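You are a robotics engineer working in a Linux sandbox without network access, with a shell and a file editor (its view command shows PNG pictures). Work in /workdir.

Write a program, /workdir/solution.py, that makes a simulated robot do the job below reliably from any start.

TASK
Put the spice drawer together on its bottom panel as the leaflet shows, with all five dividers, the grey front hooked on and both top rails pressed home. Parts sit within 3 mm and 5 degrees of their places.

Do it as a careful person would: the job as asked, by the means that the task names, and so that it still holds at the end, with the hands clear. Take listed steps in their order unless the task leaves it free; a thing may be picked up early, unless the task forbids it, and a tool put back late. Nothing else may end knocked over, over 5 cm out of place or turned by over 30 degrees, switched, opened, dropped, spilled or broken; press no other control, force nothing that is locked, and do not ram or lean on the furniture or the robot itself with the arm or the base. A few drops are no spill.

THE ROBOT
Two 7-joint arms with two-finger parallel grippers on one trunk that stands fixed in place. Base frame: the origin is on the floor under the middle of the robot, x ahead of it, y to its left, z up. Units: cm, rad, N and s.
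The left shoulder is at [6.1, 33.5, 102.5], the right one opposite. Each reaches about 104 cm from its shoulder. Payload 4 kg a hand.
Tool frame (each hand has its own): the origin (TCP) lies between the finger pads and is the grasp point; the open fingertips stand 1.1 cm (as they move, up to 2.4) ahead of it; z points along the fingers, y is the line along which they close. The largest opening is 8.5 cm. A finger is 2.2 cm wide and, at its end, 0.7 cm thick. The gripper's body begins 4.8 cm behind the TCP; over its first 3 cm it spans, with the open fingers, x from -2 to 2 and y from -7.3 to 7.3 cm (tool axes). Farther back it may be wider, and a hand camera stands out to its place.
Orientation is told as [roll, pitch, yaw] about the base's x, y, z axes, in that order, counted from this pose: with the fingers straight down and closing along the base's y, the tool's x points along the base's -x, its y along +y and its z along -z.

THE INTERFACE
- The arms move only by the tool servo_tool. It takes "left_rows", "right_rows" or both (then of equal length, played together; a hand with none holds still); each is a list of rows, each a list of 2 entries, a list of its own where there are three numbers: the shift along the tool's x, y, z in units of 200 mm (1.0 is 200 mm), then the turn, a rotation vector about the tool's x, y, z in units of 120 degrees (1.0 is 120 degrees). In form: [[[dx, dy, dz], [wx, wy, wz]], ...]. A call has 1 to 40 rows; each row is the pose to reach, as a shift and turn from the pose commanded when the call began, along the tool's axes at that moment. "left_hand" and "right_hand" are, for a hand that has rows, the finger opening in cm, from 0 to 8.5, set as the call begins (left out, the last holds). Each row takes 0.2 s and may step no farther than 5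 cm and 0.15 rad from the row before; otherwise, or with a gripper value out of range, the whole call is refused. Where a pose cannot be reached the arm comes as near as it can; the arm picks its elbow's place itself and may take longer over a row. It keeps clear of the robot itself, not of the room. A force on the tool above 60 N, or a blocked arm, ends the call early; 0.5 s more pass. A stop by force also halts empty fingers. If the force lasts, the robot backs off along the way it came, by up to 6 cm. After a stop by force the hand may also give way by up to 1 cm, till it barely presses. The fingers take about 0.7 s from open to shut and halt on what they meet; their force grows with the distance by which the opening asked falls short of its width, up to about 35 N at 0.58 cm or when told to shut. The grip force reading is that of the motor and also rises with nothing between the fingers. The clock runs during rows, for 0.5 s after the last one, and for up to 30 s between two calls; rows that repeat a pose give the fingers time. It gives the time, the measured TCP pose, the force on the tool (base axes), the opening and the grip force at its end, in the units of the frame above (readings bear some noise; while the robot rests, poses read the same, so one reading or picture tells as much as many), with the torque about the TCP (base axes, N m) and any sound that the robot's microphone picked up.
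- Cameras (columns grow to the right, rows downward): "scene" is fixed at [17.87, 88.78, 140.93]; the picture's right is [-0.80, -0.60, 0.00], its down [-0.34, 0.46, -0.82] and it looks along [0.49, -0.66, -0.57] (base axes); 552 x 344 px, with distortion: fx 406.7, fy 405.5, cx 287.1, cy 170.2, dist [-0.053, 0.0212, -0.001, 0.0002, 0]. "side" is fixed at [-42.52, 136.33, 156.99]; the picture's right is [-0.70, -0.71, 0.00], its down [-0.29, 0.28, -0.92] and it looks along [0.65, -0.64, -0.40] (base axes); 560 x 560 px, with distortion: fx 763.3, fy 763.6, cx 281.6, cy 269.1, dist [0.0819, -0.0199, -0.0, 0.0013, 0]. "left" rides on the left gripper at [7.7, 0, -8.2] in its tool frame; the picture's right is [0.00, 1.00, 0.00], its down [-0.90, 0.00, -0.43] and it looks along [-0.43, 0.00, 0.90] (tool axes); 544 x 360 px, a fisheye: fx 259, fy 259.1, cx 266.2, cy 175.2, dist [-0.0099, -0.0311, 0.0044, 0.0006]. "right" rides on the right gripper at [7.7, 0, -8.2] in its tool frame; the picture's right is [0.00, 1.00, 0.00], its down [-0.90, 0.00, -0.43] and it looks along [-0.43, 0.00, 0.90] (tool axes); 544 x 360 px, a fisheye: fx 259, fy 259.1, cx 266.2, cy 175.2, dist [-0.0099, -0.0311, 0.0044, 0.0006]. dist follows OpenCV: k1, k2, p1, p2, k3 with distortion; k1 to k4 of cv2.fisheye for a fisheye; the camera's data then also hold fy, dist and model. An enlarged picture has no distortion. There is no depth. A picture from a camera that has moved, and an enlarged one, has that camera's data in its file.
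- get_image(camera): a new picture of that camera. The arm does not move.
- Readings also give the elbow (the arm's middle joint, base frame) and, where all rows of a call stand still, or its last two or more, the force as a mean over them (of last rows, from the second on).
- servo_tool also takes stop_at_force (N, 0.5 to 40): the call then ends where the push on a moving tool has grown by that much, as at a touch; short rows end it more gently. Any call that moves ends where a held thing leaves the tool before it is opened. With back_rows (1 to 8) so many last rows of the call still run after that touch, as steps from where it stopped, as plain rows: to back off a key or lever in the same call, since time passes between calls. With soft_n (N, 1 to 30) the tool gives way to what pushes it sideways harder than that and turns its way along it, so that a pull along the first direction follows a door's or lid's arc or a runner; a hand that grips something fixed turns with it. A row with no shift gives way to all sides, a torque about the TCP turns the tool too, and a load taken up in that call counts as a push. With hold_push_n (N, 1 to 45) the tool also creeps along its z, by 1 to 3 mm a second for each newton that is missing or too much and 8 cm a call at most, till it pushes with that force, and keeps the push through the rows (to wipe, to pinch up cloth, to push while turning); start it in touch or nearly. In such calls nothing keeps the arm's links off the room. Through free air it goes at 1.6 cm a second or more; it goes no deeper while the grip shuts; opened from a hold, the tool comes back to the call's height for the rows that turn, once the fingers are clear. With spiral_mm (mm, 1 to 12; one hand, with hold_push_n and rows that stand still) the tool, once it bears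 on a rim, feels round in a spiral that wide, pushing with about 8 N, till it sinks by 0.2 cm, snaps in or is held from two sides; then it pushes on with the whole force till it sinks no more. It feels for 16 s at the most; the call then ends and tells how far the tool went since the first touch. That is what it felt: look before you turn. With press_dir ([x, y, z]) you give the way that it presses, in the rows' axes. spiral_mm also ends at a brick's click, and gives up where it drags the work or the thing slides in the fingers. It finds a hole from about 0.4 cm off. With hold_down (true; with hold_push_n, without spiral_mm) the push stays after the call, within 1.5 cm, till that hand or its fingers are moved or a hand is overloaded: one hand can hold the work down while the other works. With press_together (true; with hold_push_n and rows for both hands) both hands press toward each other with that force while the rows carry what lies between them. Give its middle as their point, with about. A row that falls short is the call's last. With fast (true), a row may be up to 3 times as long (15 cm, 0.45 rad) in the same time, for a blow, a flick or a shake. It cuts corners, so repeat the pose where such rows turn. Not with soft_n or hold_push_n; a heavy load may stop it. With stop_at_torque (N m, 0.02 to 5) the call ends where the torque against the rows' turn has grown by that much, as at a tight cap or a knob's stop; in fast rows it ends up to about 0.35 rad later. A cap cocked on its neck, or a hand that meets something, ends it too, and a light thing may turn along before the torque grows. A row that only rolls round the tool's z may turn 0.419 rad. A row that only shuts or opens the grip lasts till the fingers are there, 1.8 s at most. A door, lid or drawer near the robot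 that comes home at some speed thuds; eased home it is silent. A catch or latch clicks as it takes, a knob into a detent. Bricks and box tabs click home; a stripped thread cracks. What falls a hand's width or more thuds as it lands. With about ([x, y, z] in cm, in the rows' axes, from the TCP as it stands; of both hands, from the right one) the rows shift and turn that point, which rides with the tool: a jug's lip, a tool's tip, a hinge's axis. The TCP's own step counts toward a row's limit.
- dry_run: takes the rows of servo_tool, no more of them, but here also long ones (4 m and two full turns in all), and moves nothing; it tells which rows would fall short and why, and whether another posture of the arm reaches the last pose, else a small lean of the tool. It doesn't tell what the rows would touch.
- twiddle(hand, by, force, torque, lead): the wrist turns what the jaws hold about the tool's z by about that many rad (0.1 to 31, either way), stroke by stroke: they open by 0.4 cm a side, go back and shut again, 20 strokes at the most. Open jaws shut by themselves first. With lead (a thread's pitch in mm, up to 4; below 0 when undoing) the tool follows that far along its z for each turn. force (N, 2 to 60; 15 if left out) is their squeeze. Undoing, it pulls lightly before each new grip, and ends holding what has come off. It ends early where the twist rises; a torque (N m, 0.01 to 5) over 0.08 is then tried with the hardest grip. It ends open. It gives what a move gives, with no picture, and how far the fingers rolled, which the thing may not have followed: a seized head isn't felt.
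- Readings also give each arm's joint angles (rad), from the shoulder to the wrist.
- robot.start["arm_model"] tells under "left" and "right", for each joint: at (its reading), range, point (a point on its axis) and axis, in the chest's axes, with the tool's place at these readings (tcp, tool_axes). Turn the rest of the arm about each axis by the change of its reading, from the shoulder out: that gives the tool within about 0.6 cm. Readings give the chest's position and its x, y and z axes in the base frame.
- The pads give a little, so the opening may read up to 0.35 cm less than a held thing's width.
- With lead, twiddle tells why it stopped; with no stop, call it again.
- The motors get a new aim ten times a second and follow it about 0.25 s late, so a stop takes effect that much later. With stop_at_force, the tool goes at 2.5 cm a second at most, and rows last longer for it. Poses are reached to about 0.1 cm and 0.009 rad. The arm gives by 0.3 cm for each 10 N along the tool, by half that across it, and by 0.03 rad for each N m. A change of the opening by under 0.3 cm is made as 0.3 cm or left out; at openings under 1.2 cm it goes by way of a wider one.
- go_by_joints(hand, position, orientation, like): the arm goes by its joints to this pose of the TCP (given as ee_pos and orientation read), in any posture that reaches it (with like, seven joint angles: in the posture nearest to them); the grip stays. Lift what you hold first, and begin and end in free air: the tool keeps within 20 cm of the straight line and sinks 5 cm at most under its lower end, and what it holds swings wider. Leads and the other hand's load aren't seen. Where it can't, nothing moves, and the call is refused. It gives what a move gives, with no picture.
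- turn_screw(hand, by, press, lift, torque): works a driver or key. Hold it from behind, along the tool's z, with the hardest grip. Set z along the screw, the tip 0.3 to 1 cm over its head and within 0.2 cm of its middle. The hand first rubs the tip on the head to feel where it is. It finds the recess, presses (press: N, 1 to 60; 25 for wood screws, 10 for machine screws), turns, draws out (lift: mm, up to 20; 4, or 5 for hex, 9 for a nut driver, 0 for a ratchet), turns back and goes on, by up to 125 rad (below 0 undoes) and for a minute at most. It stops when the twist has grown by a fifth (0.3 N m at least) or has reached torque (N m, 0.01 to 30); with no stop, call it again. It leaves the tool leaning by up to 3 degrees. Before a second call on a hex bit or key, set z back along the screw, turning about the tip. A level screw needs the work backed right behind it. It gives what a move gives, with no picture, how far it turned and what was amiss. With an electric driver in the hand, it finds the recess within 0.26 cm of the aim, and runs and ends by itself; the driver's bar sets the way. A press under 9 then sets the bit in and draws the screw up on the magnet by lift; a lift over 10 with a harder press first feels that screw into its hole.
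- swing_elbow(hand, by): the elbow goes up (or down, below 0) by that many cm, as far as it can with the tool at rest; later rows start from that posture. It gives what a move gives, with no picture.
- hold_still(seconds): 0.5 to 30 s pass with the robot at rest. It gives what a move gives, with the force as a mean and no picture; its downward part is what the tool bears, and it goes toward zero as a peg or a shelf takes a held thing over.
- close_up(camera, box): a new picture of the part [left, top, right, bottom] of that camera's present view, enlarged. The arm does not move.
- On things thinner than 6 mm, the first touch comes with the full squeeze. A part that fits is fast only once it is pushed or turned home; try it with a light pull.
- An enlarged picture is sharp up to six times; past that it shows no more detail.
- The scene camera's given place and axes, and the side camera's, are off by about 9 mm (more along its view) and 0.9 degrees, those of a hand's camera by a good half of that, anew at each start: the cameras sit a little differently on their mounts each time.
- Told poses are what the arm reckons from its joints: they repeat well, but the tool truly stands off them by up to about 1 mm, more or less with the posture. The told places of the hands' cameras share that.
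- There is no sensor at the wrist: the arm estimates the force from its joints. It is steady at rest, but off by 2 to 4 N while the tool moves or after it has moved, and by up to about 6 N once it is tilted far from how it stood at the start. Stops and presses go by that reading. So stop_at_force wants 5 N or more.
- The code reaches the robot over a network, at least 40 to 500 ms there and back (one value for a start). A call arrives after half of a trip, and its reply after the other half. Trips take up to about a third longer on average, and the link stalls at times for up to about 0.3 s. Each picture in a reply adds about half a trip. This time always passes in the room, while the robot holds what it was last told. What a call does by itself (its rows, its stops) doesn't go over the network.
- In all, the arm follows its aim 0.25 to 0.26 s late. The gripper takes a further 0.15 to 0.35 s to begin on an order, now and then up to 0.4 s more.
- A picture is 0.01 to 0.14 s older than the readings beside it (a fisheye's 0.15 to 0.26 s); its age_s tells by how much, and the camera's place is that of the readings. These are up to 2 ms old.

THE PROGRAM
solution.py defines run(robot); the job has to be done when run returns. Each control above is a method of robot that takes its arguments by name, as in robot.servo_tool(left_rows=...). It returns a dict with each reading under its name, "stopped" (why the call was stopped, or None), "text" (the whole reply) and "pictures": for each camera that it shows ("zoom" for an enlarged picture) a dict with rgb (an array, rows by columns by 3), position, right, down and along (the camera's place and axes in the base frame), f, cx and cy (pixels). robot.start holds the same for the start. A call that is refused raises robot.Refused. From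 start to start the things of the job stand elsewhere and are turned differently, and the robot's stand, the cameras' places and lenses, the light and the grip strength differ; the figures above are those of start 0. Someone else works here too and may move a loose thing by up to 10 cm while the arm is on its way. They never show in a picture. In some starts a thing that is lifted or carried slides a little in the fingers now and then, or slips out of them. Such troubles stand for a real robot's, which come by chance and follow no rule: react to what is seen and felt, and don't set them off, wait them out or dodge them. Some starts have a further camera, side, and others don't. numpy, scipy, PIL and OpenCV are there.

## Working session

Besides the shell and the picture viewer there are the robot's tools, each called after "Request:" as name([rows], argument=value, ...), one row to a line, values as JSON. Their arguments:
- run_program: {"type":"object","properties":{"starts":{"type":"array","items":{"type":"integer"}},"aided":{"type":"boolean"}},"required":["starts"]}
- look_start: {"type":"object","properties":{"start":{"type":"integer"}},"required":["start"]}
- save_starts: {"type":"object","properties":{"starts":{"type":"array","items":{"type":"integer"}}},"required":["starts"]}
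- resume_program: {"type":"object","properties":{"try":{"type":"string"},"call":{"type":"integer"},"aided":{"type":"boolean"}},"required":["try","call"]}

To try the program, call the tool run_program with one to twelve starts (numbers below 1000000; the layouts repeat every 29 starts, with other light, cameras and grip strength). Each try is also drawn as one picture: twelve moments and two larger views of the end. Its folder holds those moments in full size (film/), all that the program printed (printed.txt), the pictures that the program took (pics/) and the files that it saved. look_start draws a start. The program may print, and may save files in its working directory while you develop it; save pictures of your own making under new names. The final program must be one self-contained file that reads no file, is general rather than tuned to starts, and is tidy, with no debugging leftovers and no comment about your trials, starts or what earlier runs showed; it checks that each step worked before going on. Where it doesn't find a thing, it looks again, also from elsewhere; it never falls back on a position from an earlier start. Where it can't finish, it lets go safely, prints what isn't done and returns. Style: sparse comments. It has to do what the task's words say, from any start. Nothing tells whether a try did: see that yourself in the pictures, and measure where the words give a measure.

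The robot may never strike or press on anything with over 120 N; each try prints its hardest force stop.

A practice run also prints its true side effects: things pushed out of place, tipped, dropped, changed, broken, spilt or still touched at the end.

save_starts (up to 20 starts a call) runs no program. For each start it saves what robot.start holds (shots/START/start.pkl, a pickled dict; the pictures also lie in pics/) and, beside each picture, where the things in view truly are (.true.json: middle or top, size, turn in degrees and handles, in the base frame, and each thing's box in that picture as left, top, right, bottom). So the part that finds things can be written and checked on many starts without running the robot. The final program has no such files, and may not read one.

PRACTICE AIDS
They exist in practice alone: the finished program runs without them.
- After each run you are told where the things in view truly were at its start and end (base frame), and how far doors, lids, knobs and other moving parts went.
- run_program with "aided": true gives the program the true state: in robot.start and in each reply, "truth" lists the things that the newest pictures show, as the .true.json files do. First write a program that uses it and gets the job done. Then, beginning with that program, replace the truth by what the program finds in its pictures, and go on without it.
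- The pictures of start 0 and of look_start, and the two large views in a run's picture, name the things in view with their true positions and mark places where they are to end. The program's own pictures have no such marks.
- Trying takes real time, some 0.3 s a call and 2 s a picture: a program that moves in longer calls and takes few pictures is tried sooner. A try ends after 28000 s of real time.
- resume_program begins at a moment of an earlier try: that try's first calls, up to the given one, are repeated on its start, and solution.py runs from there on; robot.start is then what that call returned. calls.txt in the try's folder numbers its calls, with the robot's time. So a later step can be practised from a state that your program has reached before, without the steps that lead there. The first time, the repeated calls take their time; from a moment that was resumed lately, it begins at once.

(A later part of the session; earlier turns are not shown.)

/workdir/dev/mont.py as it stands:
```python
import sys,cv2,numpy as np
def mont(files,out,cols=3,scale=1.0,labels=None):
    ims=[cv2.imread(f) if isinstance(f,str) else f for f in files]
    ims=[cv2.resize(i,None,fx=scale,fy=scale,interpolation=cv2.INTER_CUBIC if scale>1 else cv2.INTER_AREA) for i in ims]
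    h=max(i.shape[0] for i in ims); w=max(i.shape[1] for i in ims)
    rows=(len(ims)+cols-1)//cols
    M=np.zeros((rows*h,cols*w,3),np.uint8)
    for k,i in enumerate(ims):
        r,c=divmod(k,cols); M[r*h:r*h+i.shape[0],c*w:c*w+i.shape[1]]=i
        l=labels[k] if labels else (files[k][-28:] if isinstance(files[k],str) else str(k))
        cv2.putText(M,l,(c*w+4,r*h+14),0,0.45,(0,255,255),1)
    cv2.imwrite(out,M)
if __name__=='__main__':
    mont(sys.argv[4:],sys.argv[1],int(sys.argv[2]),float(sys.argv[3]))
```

```bash
cd /workdir; grep -v "^      \|truth" runs/011_start1/printed.txt | cut -c1-220 | head -150
```

```text
calibrated left [-0.247  0.289 -0.392  0.007  0.     0.004] [64.22  19.557 73.997] -0.16920105493349963 [(0.9674254711843648, 138), (0.9672414794649676, 157), (0.9699761562062185, 158), (0.9802893601757879, 151)]
plan side left 0.0 (-1, 0.55, 0) [61.6 53.1 74.8] [ 0.   11.35  1.2 ] [np.float64(43.5), np.float64(44.2), np.float64(43.8), np.float64(44.0)]
  refined [ 0.019  0.024  0.    -0.     0.    -0.001] (0.9945204661408187, 90)
  down None: miss [-0.448  0.582 -0.157  1.489  3.001  0.828] F [-1.  -2.5  0.5] M [ 0.29 -0.27  0.23] w 3.04 gf 0.0 t 38.5 []
  shut: miss [ 0.652 -0.575 -0.304  1.489  3.001  0.828] F [-1.1 -1.6  0. ] M [ 0.24 -0.4   0.14] w 1.27 gf 28.5 t 41.0 []
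  held [ 0.042  0.08  -0.022  0.001 -0.003  0.   ] (0.9712488215506361, 61)
  lifted: miss [ 0.109  0.003 -0.232  1.266  2.551  0.704] F [-0.3 -2.1 -3.8] M [ 0.34 -0.61  0.11] w 1.27 gf 28.5 t 43.3 []
  over: miss [-0.022  0.337 -0.147 -0.616  3.342 -1.108] F [-0.7 -1.9 -1.4] M [ 0.11 -0.44  0.04] w 1.27 gf 28.8 t 47.0 []
  sight base [ 0.015 -0.038 -0.006  0.    -0.     0.002] hold [ 0.002 -0.007  0.    -0.    -0.     0.001] (1.0, 61) (0.9883416309611485, 88)
  sight base [-0.04  -0.039  0.015 -0.    -0.     0.002] hold [ 0.009  0.003 -0.016 -0.    -0.001 -0.002] (0.9972768643462698, 95) (0.9905001313540509, 93)
  yaw settled 9 [ 0.055 -0.6    0.408 -3.096  0.882  1.007]
  place settled 7 [ 0.088 -0.189  0.308 -3.096  0.882  1.007]
  hover: miss [-0.015 -0.19  -0.356  3.163  0.883  0.771] F [ 0.3 -2.1 -1.5] M [ 0.35 -0.27  0.11] w 1.27 gf 28.7 t 74.2 []
  probe 0.55 None [-0.013 -0.123  0.195 -3.099 -1.118  1.004]: miss [ 0.114 -0.123 -0.159  3.164 -1.117  0.778] F [ 0.  -2.8 -1.3] M [ 0.3  -0.24  0.21] w 1.27 gf 28.1 t 76.0 []
  probe 0.80 None [-0.504 -0.377  0.207 -4.796  0.888  0.06 ]: miss [ 0.435 -0.287  0.04   4.11   0.891  2.471] F [ 0.3 -2.6 -2.2] M [ 0.32 -0.52  0.17] w 1.27 gf 29.1 t 77.7 []
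  probe 1.10 None [-0.49  -0.394  0.394 -4.801 -1.112  0.055]: miss [ 0.625 -0.304 -0.078  4.112 -1.109  2.481] F [ 1.  -3.  -1.5] M [ 0.46 -0.36  0.28] w 1.27 gf 28.0 t 79.5 []
  probe 1.40 None [-0.661 -0.222 -0.098 -3.098 -0.118  1.005]: miss [ 0.459 -0.221  0.408  3.163 -0.117  0.775] F [ 1.  -3.2 -0.7] M [ 0.5  -0.06  0.26] w 1.27 gf 28.7 t 81.2 []
  seat None [-0.981 -0.519 -0.192 -3.947  0.883  1.533]: miss [ 1.42  -0.469 -0.644  4.163  0.884  0.771] F [ 1.2 -3.6  1. ] M [ 0.51 -0.29  0.1 ] w 1.27 gf 29.3 t 82.3 []
  pushed None [-2.62  -0.589 -0.866 -4.784  4.888  0.069]: miss [0. 0. 0. 0. 0. 0.] F [-5.4 -2.3 12.2] M [ 0.34 -0.14  0.13] w 1.27 gf 28.6 t 84.7 []
plan side left 0.0 (1, 0.55, 0) [62.  44.4 74.8] [  0.   -11.35   1.2 ] [np.float64(40.8), np.float64(41.6), np.float64(45.6), np.float64(45.9)]
  refined [ 0.043  0.004  0.     0.    -0.    -0.001] (0.9952370389805745, 90)
  down None: miss [ 0.493 -0.355  0.302  0.57  -3.994  3.988] F [-1.1 -2.7 -0.4] M [ 0.39 -0.43  0.08] w 3.16 gf 0.0 t 99.4 []
  shut: miss [ 0.512 -0.36   0.079  1.611 -3.997  2.281] F [-0.9 -2.8 -0.2] M [ 0.39 -0.51  0.09] w 1.27 gf 28.6 t 101.9 []
  held [-0.059 -0.069 -0.028 -0.002 -0.003  0.002] (0.9958813461433219, 61)
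  lifted: miss [ 0.35  -0.655 -0.085  1.37  -3.397  1.939] F [-1.6 -2.5 -3.1] M [ 0.28 -0.66  0.04] w 1.27 gf 29.1 t 104.1 []
  over: miss [ 0.563 -0.034  0.015  3.021  0.459 -1.618] F [ 0.1 -0.8 -1.1] M [-0.04 -0.25  0.16] w 1.27 gf 28.7 t 108.2 []
  sight base [ 0.013  0.046 -0.035 -0.     0.    -0.006] hold [ 0.003 -0.015  0.01   0.    -0.     0.   ] (0.9890601281217547, 60) (0.9957870052688151, 168)
  sight base [ 0.006  0.034  0.004  0.    -0.    -0.003] hold [-0.012 -0.007 -0.011  0.     0.    -0.002] (0.9967748125402452, 94) (0.9957572480786328, 131)
  yaw settled 1 [ 0.493  0.2   -0.582  0.425  1.471  0.964]
  place settled 15 [ 0.896  0.86   0.03   0.422 -0.529  0.964]
  hover: miss [ 0.601 -0.663  0.801  0.863 -1.473 -0.6  ] F [ 1.  -2.1 -1.4] M [ 0.26 -0.19  0.15] w 1.27 gf 28.6 t 137.1 []
  probe 0.55 None [0.724 0.038 0.118 0.425 1.471 0.964]: miss [ 0.782 -0.038  0.324  0.863 -1.473 -0.6  ] F [ 0.6 -3.5 -0.3] M [ 0.4  -0.21  0.14] w 1.27 gf 28.6 t 138.8 []
  probe 0.80 None [ 0.482 -0.349 -0.581 -0.43   1.471  2.445]: miss [ 0.21   0.311  0.795  0.902 -1.477 -2.309] F [ 0.8 -5.3 -1.7] M [ 0.39 -0.17  0.26] w 1.27 gf 28.4 t 140.4 []
  probe 1.10 None [ 0.972 -0.371 -0.28  -2.138  1.473  0.405]: miss [ 0.787  0.223  0.795 -1.618 -1.473 -1.456] F [ 0.1 -5.5 -0.9] M [ 0.06 -0.25  0.07] w 1.27 gf 28.9 t 142.1 []
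  probe 1.40 None [ 0.472  0.284 -0.668 -1.285 -0.528  0.923]: miss [ 0.054 -0.379  0.818 -0.616  0.526 -1.458] F [-0.1 -2.9 -1.4] M [ 0.31 -0.14  0.1 ] w 1.27 gf 28.3 t 143.9 []
  seat None [ 0.982  0.271  0.032 -1.285 -0.528  0.923]: miss [ 1.635 -0.371 -0.795 -0.616  0.526 -1.458] F [-0.2 -1.9  1.8] M [ 0.16 -0.02  0.13] w 1.27 gf 29.0 t 144.9 []
  pushed None [ 2.126 -0.002 -0.151 -0.43  -3.529  3.443]: miss [0. 0. 0. 0. 0. 0.] F [-6.1 -0.3 11.7] M [ 0.15 -0.3   0.16] w 1.27 gf 28.5 t 147.4 []
plan end left 0.12 (1, 0.55, 0) [61.8 48.8 74.8] [-10.9   0.    1.2] [np.float64(41.9), np.float64(42.7), np.float64(50.8), np.float64(51.9)]
  refined [ 0.004 -0.024  0.    -0.    -0.    -0.002] (1.0, 73)
  down None: miss [ 0.093  0.422  0.057  6.866 -1.984  3.498] F [ 0.3 -2.3 -0.7] M [ 0.39 -0.34  0.1 ] w 3.04 gf 0.0 t 163.6 []
  shut: miss [ 0.263  0.122 -0.191  1.953 -9.     0.086] F [ 2.4 -2.4 -0.9] M [ 0.19 -0.05  0.17] w 1.2 gf 28.6 t 165.8 []
  held [ 0.049 -0.071 -0.021 -0.001 -0.01   0.001] (0.9946615288563658, 52)
  lifted: miss [ 0.618  0.117 -0.32   1.66  -7.65   0.073] F [ 0.8 -1.8 -2.7] M [ 0.26 -0.39  0.1 ] w 1.2 gf 29.2 t 168.1 []
  over: miss [-0.048  0.767  0.068  1.151  0.382  1.477] F [ 1.5 -2.  -2. ] M [ 0.01  0.09 -0.18] w 1.2 gf 29.1 t 173.3 []
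  sight base [ 0.206  0.066  0.037 -0.    -0.     0.007] hold [-0.004  0.004 -0.    -0.    -0.     0.   ] (0.9980643267489344, 52) (0.963125636698535, 211)
  sight base [-0.044  0.068  0.034 -0.     0.    -0.003] hold [-0.007 -0.014 -0.006  0.     0.001 -0.001] (0.9811555893785102, 73) (0.9718318748156013, 275)
  yaw settled 1 [ 0.098  0.073  0.374 -3.22  -2.13   1.187]
  place settled 0 [ 0.098  0.073  0.374 -3.22  -2.13   1.187]
  hover: miss [ 0.164 -0.246 -0.318 -2.148  2.13  -2.677] F [ 2.3 -1.5 -1.7] M [ 0.01  0.03 -0.2 ] w 1.2 gf 28.9 t 178.2 []
  probe 0.55 None [ 0.118 -0.108  0.561 -3.223 -0.13   1.189]: miss [ 0.38  -0.066 -0.422 -2.151  0.13  -2.678] F [ 1.8 -0.8 -0.1] M [ 0.08  0.13 -0.09] w 1.2 gf 28.8 t 180.0 []
  probe 0.80 None [ 0.294  0.092  0.474 -3.223 -2.128 -0.813]: miss [ 0.385 -0.28  -0.302 -3.18   2.13  -0.963] F [ 1.8 -1.8 -1.3] M [ 0.21  0.17 -0.06] w 1.2 gf 28.8 t 181.7 []
  probe 1.10 None [ 0.426 -0.088  0.474 -3.223 -2.128 -0.813]: miss [ 0.498 -0.1   -0.234 -3.18   2.13  -0.963] F [ 1.2 -2.1 -1.2] M [ 0.09  0.16 -0.14] w 1.2 gf 29.1 t 183.3 []
  probe 1.40 None [ 0.392  0.109  0.774 -3.223 -2.128 -0.813]: miss [ 0.624 -0.297 -0.508 -3.18   2.13  -0.963] F [ 2.  -2.1 -2. ] M [ 0.03  0.28 -0.15] w 1.2 gf 28.4 t 185.1 []
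  seat None [ 0.229 -0.018 -0.327 -1.509 -2.129  0.218]: miss [ 0.689 -0.067 -0.936 -1.18   2.129 -0.965] F [ 2.2 -2.1 -0.1] M [ 0.28  0.24 -0.05] w 1.2 gf 29.0 t 189.2 []
  pushed None [ 0.311  0.097 -0.427 -1.509 -2.129  0.218]: miss [0. 0. 0. 0. 0. 0.] F [-0.3  4.5 14. ] M [ 0.1   0.4  -0.19] w 1.2 gf 29.0 t 191.7 []
plan end left 3.04 (-1, 0.4, -2.5) [62.2 40.1 74.8] [10.9  0.   1.2] [np.float64(47.0), np.float64(48.0), np.float64(71.3), np.float64(72.3)]
  refined [-0.007  0.039  0.    -0.     0.    -0.001] (0.9994254149038253, 71)
  down None: miss [ 0.054  0.436 -0.194  1.699  1.011  5.433] F [-0.4 -1.8 -0.1] M [ 0.15 -0.34  0.1 ] w 3.04 gf 0.0 t 208.3 []
  shut: miss [ 0.054  0.131 -0.411  0.089  1.005  4.513] F [-0.1 -1.5  0.2] M [ 0.12 -0.37  0.14] w 1.2 gf 28.5 t 210.7 []
  held [-0.04   0.091 -0.05   0.001 -0.001  0.001] (1.0, 38)
  lifted: miss [-0.074 -0.143 -0.031 -0.256  0.855  4.619] F [-0.8 -2.2 -1.8] M [ 0.13 -0.4   0.05] w 1.2 gf 28.8 t 213.2 []
  over: miss [ 0.255  0.326  0.215 -0.413  1.584  0.91 ] F [ 1.  -1.8 -2.1] M [ 0.06  0.05 -0.17] w 1.2 gf 28.8 t 218.5 []
  sight base [ 0.007 -0.103 -0.026 -0.    -0.    -0.001] hold [-0.    -0.008  0.002  0.     0.    -0.001] (0.9332746272583068, 38) (0.9698363009983278, 271)
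  sight base [-0.048  0.084 -0.035 -0.    -0.     0.001] hold [ 0.011  0.    -0.007 -0.     0.    -0.002] (0.956035539956268, 56) (0.9883525538144458, 303)
  yaw settled 1 [ 0.151  0.037  0.274  0.066 -0.918 -0.892]
  place settled 5 [-0.128 -0.111  0.274  0.066 -0.918 -0.892]
  hover: miss [ 0.225 -0.111 -0.202 -0.407 -0.917  0.797] F [ 0.7 -0.1 -1.6] M [-0.08  0.03  0.1 ] w 1.2 gf 28.7 t 230.8 []
  probe 0.55 None [-0.59   0.256  0.174  0.066 -0.918  1.108]: miss [ 0.61   0.218  0.069  0.372 -0.92  -1.044] F [ 0.4 -0.7 -1.1] M [-0.04  0.15  0.04] w 1.2 gf 28.7 t 232.5 []
  probe 0.80 None [-0.409 -0.22   0.774  0.066 -0.918  1.108]: miss [ 0.677 -0.26  -0.553  0.372 -0.92  -1.044] F [ 0.5 -1.6 -1.5] M [ 0.05  0.06 -0.04] w 1.2 gf 28.9 t 234.2 []
  probe 1.10 None [-0.005  0.06  -0.245  0.064  0.082  1.109]: miss [-0.137  0.021  0.187  0.373  0.08  -1.046] F [ 1.5 -2.1 -1.9] M [-0.01  0.23 -0.23] w 1.2 gf 28.9 t 235.9 []
  probe 1.40 None [ 0.018  0.257 -0.326  0.066 -0.918  1.108]: miss [-0.146  0.219  0.292  0.372 -0.92  -1.044] F [ 1.7 -1.9 -1.9] M [ 0.16  0.15 -0.26] w 1.2 gf 28.7 t 237.5 []
  seat None [-0.293 -0.302 -0.226  0.066 -0.918  1.108]: miss [ 0.767 -0.343 -1.058  0.372 -0.92  -1.044] F [ 0.8 -1.   2.2] M [ 0.05  0.17 -0.24] w 1.2 gf 28.5 t 241.6 []
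  pushed None [-0.392 -0.407 -0.327 -1.776 -0.922  1.887]: miss [0. 0. 0. 0. 0. 0.] F [-2.7  3.6 13.6] M [ 0.07  0.23 -0.32] w 1.2 gf 28.8 t 244.1 []
plan dark left 0.0 (1, 0.55, 0) [64.3 -2.6 74.8] [ 0.  -3.6  1.2] [np.float64(55.0), np.float64(55.5), np.float64(43.6), np.float64(44.7)]
  refined [ 0.048 -0.063  0.     0.     0.     0.007] (0.9643580407431138, 92)
  down None: miss [-0.094 -0.488  0.177  3.225  2.003  1.258] F [ 0.4 -2.4  0.2] M [ 0.33 -0.36  0.11] w 2.31 gf 0.0 t 262.2 []
  shut: miss [ 0.063 -0.488 -0.079  3.224  3.003  1.255] F [-0.2 -2.3  1.5] M [ 0.33 -0.2   0.07] w 0.6 gf 27.7 t 264.4 []
  held [-0.049 -0.075 -0.005 -0.002  0.002  0.002] (0.9393998291740899, 61)
  lifted: miss [ 0.266 -0.753 -0.235  3.186  1.701  0.345] F [ 0.6 -1.9 -1.1] M [ 0.3  -0.37  0.39] w 0.6 gf 27.8 t 266.8 []
  over: miss [ 0.038  0.002  0.008 -0.069  0.273  3.015] F [ 1.1 -2.6 -1. ] M [ 0.32 -0.08  0.17] w 0.6 gf 27.6 t 271.3 []
  sight base [ 0.092 -0.054  0.005 -0.    -0.    -0.001] hold [-0.006  0.006  0.005  0.     0.    -0.001] (0.9446055143876159, 61) (0.9629059988550326, 300)
  sight base [-0.006 -0.034 -0.015  0.     0.    -0.001] hold [-0.017 -0.007 -0.013  0.     0.001 -0.002] (0.9394470507307313, 94) (0.9686561044732686, 361)
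  yaw settled 5 [ 0.207 -0.094 -0.28   2.676  3.638 -0.186]
  place settled 15 [ 0.551  0.269 -0.18   2.676  3.638 -0.186]
  hover: miss [-0.17   0.145  0.106  2.174 -3.638  1.57 ] F [-0.1 -2.1 -1.2] M [ 0.25 -0.4   0.15] w 0.6 gf 28.0 t 306.1 []
  probe 0.55 None [ 0.256  0.231 -0.08   2.672  3.64   1.814]: miss [ 0.175 -0.218  0.202  3.223 -3.644 -0.133] F [-0.2 -2.6 -1. ] M [ 0.2  -0.33  0.19] w 0.6 gf 28.3 t 307.9 []
  probe 0.80 None [ 0.404 -0.06  -0.18   2.676  3.638 -0.186]: miss [ 0.249  0.061  0.365  2.174 -3.638  1.57 ] F [ 0.6 -1.5 -1. ] M [ 0.22 -0.22 -0.05] w 0.6 gf 28.6 t 309.6 []
  probe 1.10 None [ 0.305 -0.077 -0.58   2.676  3.638 -0.186]: miss [-0.045  0.078  0.654  2.174 -3.638  1.57 ] F [ 0.3 -1.7 -0.8] M [ 0.4  -0.2   0.02] w 0.6 gf 28.0 t 311.2 []
  probe 1.40 None [ 0.552  0.282 -0.88   2.672  3.64   1.814]: miss [ 0.005 -0.268  1.038  3.223 -3.644 -0.133] F [ 1.2 -3.1 -1.1] M [ 0.41 -0.06  0.11] w 0.6 gf 27.8 t 312.9 []
  seat None [0.354 0.543 0.426 2.671 2.64  1.815]: miss [ 1.267 -0.534 -1.473  3.223 -2.644 -0.137] F [-1.2 -2.7  4.4] M [ 0.5  -0.1   0.22] w 0.6 gf 28.0 t 317.0 []
  pushed None [0.585 0.38  0.426 2.671 2.64  1.815]: miss [0. 0. 0. 0. 0. 0.] F [-7.2 -0.5 11.9] M [ 0.46 -0.29  0.24] w 0.6 gf 27.7 t 319.6 []
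plan dark left 0.0 (1, 0.55, 0) [ 64.5 -10.   74.8] [0.  3.6 1.2] [np.float64(60.2), np.float64(60.7), np.float64(43.2), np.float64(44.3)]
  refined [-0.032 -0.082 -0.     0.     0.     0.007] (0.9718832797204465, 91)
  down None: miss [ 0.46  -0.581  0.047  6.44   2.019  4.157] F [ 0.7 -1.7  1.2] M [ 0.15 -0.08  0.16] w 2.41 gf 0.1 t 335.5 []
  shut: miss [ 0.5   -0.685 -0.397  0.057 -5.    -0.094] F [ 0.4 -1.6  1.5] M [0.35 0.01 0.12] w 0.6 gf 28.5 t 337.9 []
  held [ 0.005 -0.063 -0.06   0.001 -0.005  0.002] (0.9529627171711321, 63)
  lifted: miss [ 0.303 -0.33  -0.313  0.049 -4.25  -0.08 ] F [-0.2 -1.1 -1.3] M [ 0.09 -0.54 -0.07] w 0.6 gf 27.6 t 340.2 []
  over: miss [-0.267 -0.748  0.579  4.65  -0.503 -1.823] F [ 0.1 -1.3 -0.9] M [ 0.22 -0.35  0.08] w 0.6 gf 28.5 t 345.3 []
  sight base [ 0.091  0.031  0.011 -0.     0.     0.002] hold [ 0.007  0.006 -0.002  0.     0.    -0.   ] (0.9121821437422785, 63) (0.9614108393307153, 356)
  sight base [-0.027 -0.044  0.016 -0.     0.     0.001] hold [-0.014 -0.009 -0.017  0.     0.    -0.002] (0.9512606078824565, 96) (0.9710672152836787, 389)
  yaw settled 0 [-0.299  0.611 -0.904  4.86   0.932 -1.009]
  place settled 14 [-0.232  0.175 -0.104  4.005  0.935 -0.528]
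  hover: miss [-0.252 -0.175 -0.032  3.081 -0.789  0.673] F [-0.1 -2.  -0.4] M [ 0.15 -0.24  0.22] w 0.6 gf 28.1 t 369.6 []
  probe 0.55 None [ 0.376  0.177 -0.704  4.005  0.935 -0.528]: miss [-0.044 -0.177  0.797  3.081 -0.789  0.673] F [ 0.6 -2.7  0.6] M [ 0.23 -0.29  0.14] w 0.6 gf 28.0 t 371.3 []
  probe 0.80 None [-0.478 -0.17  -0.904  4.005  0.935 -0.528]: miss [-0.877  0.171  0.525  3.081 -0.789  0.673] F [ 0.1 -3.   0.9] M [ 0.46 -0.14  0.23] w 0.6 gf 28.1 t 373.1 []
  probe 1.10 None [-0.1   -0.005 -0.404  4.005  0.935 -0.528]: miss [-0.295  0.006  0.293  3.081 -0.789  0.673] F [-0.9 -2.7  0.3] M [ 0.38 -0.32  0.28] w 0.6 gf 27.7 t 374.7 []
  probe 1.40 None [ 0.015 -0.087 -0.404  4.005  0.935 -0.528]: miss [-0.196  0.087  0.353  3.081 -0.789  0.673] F [ 0.1 -2.9  0.7] M [ 0.39 -0.24  0.11] w 0.6 gf 28.4 t 376.4 []
  seat None [ 0.56   0.002  0.303  4.003 -0.064  0.474]: miss [ 1.367  0.004 -1.271  3.6    0.21  -0.183] F [ 0.  -1.8  1.8] M [ 0.14 -0.56  0.17] w 0.6 gf 28.1 t 380.4 []
  pushed None [ 0.76   0.018  0.216  4.    -2.064  0.476]: miss [0. 0. 0. 0. 0. 0.] F [-7.9  0.3 12.5] M [ 0.15 -0.22  0.14] w 0.6 gf 28.1 t 383.0 []
plan light left 0.08 (1, 0.55, 0) [64.2  1.1 74.8] [0.  0.  1.2] [np.float64(52.5), np.float64(53.1), np.float64(61.5), np.float64(62.3)]
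  refined [ 0.091 -0.081  0.    -0.    -0.     0.007] (1.0, 68)
  down None: miss [ 0.046 -0.352  0.263  2.035 -5.    -0.052] F [ 0.4 -2.3  0.4] M [ 0.33 -0.33  0.25] w 2.41 gf 0.0 t 397.8 []
  shut: miss [ 0.414 -0.452 -0.333  0.035 -5.    -0.057] F [-0.3 -2.4  1.8] M [ 0.34 -0.15  0.31] w 0.6 gf 27.1 t 400.1 []
  held [-0.035 -0.084 -0.039 -0.001 -0.006  0.004] (0.948550812773935, 44)
  lifted: miss [ 0.43   0.126 -0.435  0.029 -4.25  -0.048] F [ 1.4 -1.9 -0.9] M [ 0.18 -0.1   0.16] w 0.6 gf 27.7 t 402.5 []
  over: miss [ 0.05  -0.049 -0.636  1.78  -1.626  1.163] F [ 2.1 -1.5 -0.4] M [-0.05  0.2  -0.22] w 0.6 gf 27.2 t 407.6 []
  sight base [-0.013  0.063  0.027  0.    -0.    -0.   ] hold [-0.001  0.017 -0.004 -0.     0.    -0.001] (0.998121278616759, 45) (0.9201026389097842, 334)
  sight base [-0.01   0.055 -0.008  0.    -0.    -0.   ] hold [-0.012 -0.003 -0.016 -0.     0.    -0.002] (0.9925915557064295, 68) (0.9408462656549567, 399)
  yaw settled 0 [ 0.778  0.412 -0.848  0.654  2.139 -0.038]
  place settled 1 [-0.041 -0.133  0.153  0.654  2.139 -0.038]
  hover: miss [ 0.044  0.133 -0.152  0.626 -1.646  0.151] F [ 2.6 -1.7 -0.8] M [ 0.13  0.42 -0.17] w 0.6 gf 26.8 t 412.8 []
  probe 0.55 None [-0.075  0.064  0.053  0.654  2.139 -0.038]: miss [-0.037 -0.064 -0.084  0.626 -1.646  0.151] F [ 2.2 -1.5 -0.1] M [ 0.05  0.1  -0.26] w 0.6 gf 26.7 t 414.6 []
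  probe 0.80 None [ 0.122  0.098  0.053  0.654  2.139 -0.038]: miss [ 0.132 -0.098  0.018  0.626 -1.646  0.151] F [ 2.7 -1.8 -0.7] M [ 0.07  0.36 -0.26] w 0.6 gf 27.7 t 416.3 []
  probe 1.10 None [ 0.105  0.196  0.053  0.654  2.139 -0.038]: miss [ 0.117 -0.197  0.009  0.626 -1.646  0.151] F [ 2.6 -1.8 -0.7] M [-0.04  0.36 -0.14] w 0.6 gf 27.6 t 418.0 []
  probe 1.40 None [ 0.221  0.115  0.153  0.654  2.139 -0.038]: miss [ 0.268 -0.115 -0.016  0.626 -1.646  0.151] F [ 1.6 -1.9 -0.2] M [ 0.22  0.19 -0.14] w 0.6 gf 27.4 t 419.9 []
  seat None [ 0.635  0.362 -0.329  0.648 -0.861 -0.036]: miss [ 1.01  -0.364 -0.736  0.626  1.354  0.146] F [ 0.9 -2.2  1.9] M [ 0.34 -0.21  0.02] w 0.6 gf 27.8 t 423.9 []
  pushed None [ 0.816  0.546 -0.43   1.504 -0.862  1.483]: miss [0. 0. 0. 0. 0. 0.] F [-2.9  3.7 15.5] M [ 0.18 -0.03 -0.09] w 0.6 gf 27.6 t 426.4 []
plan light left 0.1 (1, 0.55, 0) [64.4 -6.3 74.8] [-5.4  0.   1.2] [np.float64(57.5), np.float64(58.1), np.float64(56.3), np.float64(57.1)]
  refined [ 0.017 -0.041  0.    -0.     0.     0.007] (1.0, 68)
  down None: miss [ 0.454 -0.272 -0.308 -0.554 -1.996  4.177] F [ 0.  -2.4 -0.3] M [ 0.35 -0.36  0.13] w 2.41 gf 0.0 t 443.9 []
  shut: miss [ 0.541 -0.369 -0.255 -0.554 -1.996  4.177] F [ 0.  -2.2 -0.2] M [ 0.32 -0.33  0.14] w 0.6 gf 27.8 t 446.2 []
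  held [-0.043 -0.064 -0.031 -0.    -0.001  0.003] (0.9537679423605244, 44)
  lifted: miss [ 0.853 -0.472  0.124 -0.471 -1.696  3.55 ] F [ 0.2 -2.6 -1. ] M [ 0.32 -0.37  0.2 ] w 0.6 gf 26.9 t 448.5 []
  over: miss [ 0.257  0.024 -0.139  0.257 -0.907  4.527] F [ 0.9 -1.1 -0.3] M [ 0.04  0.11 -0.17] w 0.6 gf 27.9 t 455.8 []
  sight base [ 0.046 -0.047  0.007 -0.     0.     0.   ] hold [-0.001  0.002 -0.005 -0.     0.     0.   ] (0.9933165846568559, 44) (0.9268461716247279, 408)
  sight base [-0.028  0.026  0.016  0.    -0.    -0.001] hold [ 0.024 -0.001  0.014 -0.    -0.001 -0.002] (0.9807830501881699, 68) (0.9320540224511494, 500)
  yaw settled 7 [ 0.454  0.02  -0.216  1.188 -2.348  0.091]
  place settled 8 [-0.089 -0.064 -0.223  1.19  -1.348  0.09 ]
  hover: miss [-0.146  0.157  0.163  1.063  1.348  0.543] F [ 2.8 -1.5 -3.1] M [-0.19  0.36 -0.31] w 0.6 gf 27.7 t 481.9 []
  probe 0.55 None [-0.007  0.051  0.477  1.19  -1.348  0.09 ]: miss [ 0.289  0.041 -0.391  1.063  1.348  0.543] F [ 2.2 -1.  -0.9] M [ 0.08  0.07 -0.19] w 0.6 gf 27.6 t 483.7 []
  probe 0.80 None [ 0.291  0.085 -0.01   1.187 -3.348  0.092]: miss [0.197 0.007 0.138 1.063 3.348 0.54 ] F [ 2.  -2.6 -0.9] M [ 0.29  0.07 -0.34] w 0.6 gf 27.4 t 485.4 []
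  probe 1.10 None [ 0.767  0.268  0.29   1.187 -3.348  0.092]: miss [ 0.759 -0.176  0.13   1.063  3.348  0.54 ] F [ 2.  -1.5 -0.8] M [-0.2   0.11 -0.02] w 0.6 gf 27.7 t 487.1 []
  probe 1.40 None [ 0.553  0.332 -0.21   1.187 -3.348  0.092]: miss [ 0.316 -0.24   0.445  1.063  3.348  0.54 ] F [ 3.4 -1.5 -0.6] M [ 0.13  0.45 -0.24] w 0.6 gf 27.4 t 488.8 []
  seat None [ 0.587  0.056  0.091 -0.514 -3.347  1.047]: miss [ 1.283 -0.044 -1.073  0.109  3.347 -1.161] F [ 3.1 -2.2  2.7] M [ 0.16  0.53 -0.14] w 0.6 gf 27.5 t 492.8 []
  pushed None [ 0.785  0.183  0.09   1.191 -3.346  2.092]: miss [0. 0. 0. 0. 0. 0.] F [-0.2  3.9 15.9] M [ 0.13  0.6  -0.3 ] w 0.6 gf 27.4 t 495.3 []
plan light left 0.42 (1, 0.55, 0) [ 64.6 -13.7  74.8] [5.4 0.  1.2] [np.float64(63.0), np.float64(63.5), np.float64(66.8), np.float64(67.5)]
  refined [-0.063 -0.03   0.     0.     0.     0.006] (1.0, 68)
  down None: miss [-0.237  0.329  0.207  1.89   2.002 -4.703] F [-1.2 -2.2  0. ] M [ 0.14 -0.55  0.19] w 2.41 gf 0.0 t 512.0 []
  shut: miss [ 0.107  0.431 -0.169 -0.11   2.007 -4.701] F [-1.  -1.3  0.3] M [-0.01 -0.47  0.16] w 0.6 gf 27.9 t 514.3 []
  held [ 0.041 -0.05  -0.027  0.003  0.001  0.001] (0.9551925221562395, 45)
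```

View /workdir/runs/011_start1/film.png

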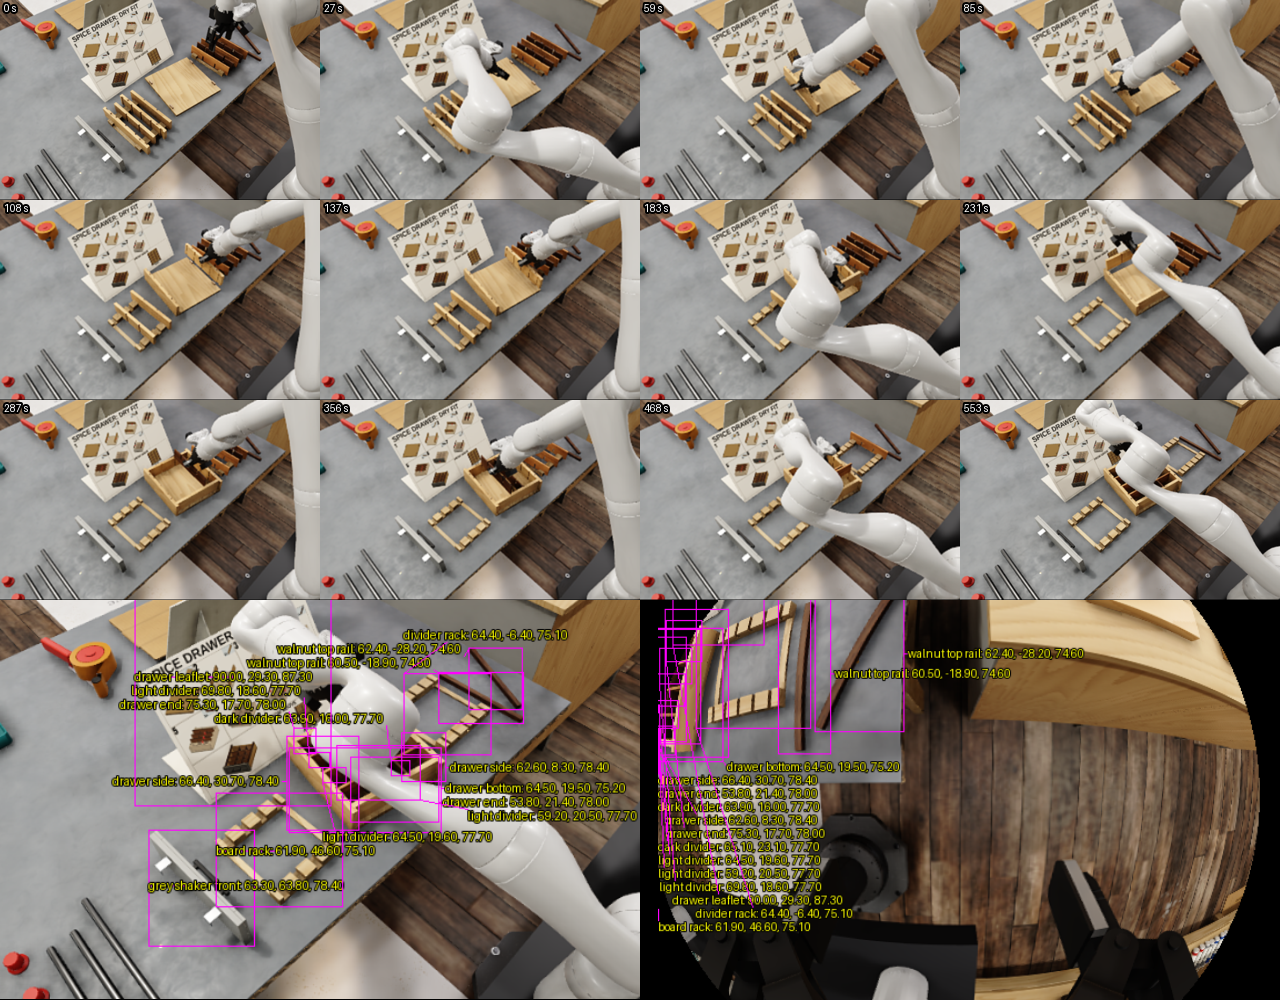

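```bash
cd /workdir; ls runs/011_start1 | tr '\n' ' '; cd runs/011_start1; python3 ../../dev/mont.py ../../view/m.png 3 1 006_grip.png 008_hover.png 009_hover.png 018_hover.png 019_hover.png 024_hover.png 029_hover.png 048_hover.png 049_hover.png; tail -5 calls.txt
```

```text
005_pre.png 006_grip.png 007_hover.png 008_hover.png 009_hover.png 010_pre.png 011_grip.png 012_hover.png 013_hover.png 014_hover.png 015_pre.png 016_grip.png 017_hover.png 018_hover.png 019_hover.png 020_pre.png 021_grip.png 022_hover.png 023_hover.png 024_hover.png 025_pre.png 026_grip.png 027_hover.png 028_hover.png 029_hover.png 030_pre.png 031_grip.png 032_hover.png 033_hover.png 034_hover.png 035_pre.png 036_grip.png 037_hover.png 038_hover.png 039_hover.png 040_pre.png 041_grip.png 042_hover.png 043_hover.png 044_hover.png 045_pre.png 046_grip.png 047_hover.png 048_hover.png 049_hover.png calls.txt film film.png log.pkl pics printed.txt solution.py 316 546.4 s servo_tool
317 549.7 s servo_tool
318 551.6 s servo_tool
319 552.6 s servo_tool
320 553.1 s get_image
```

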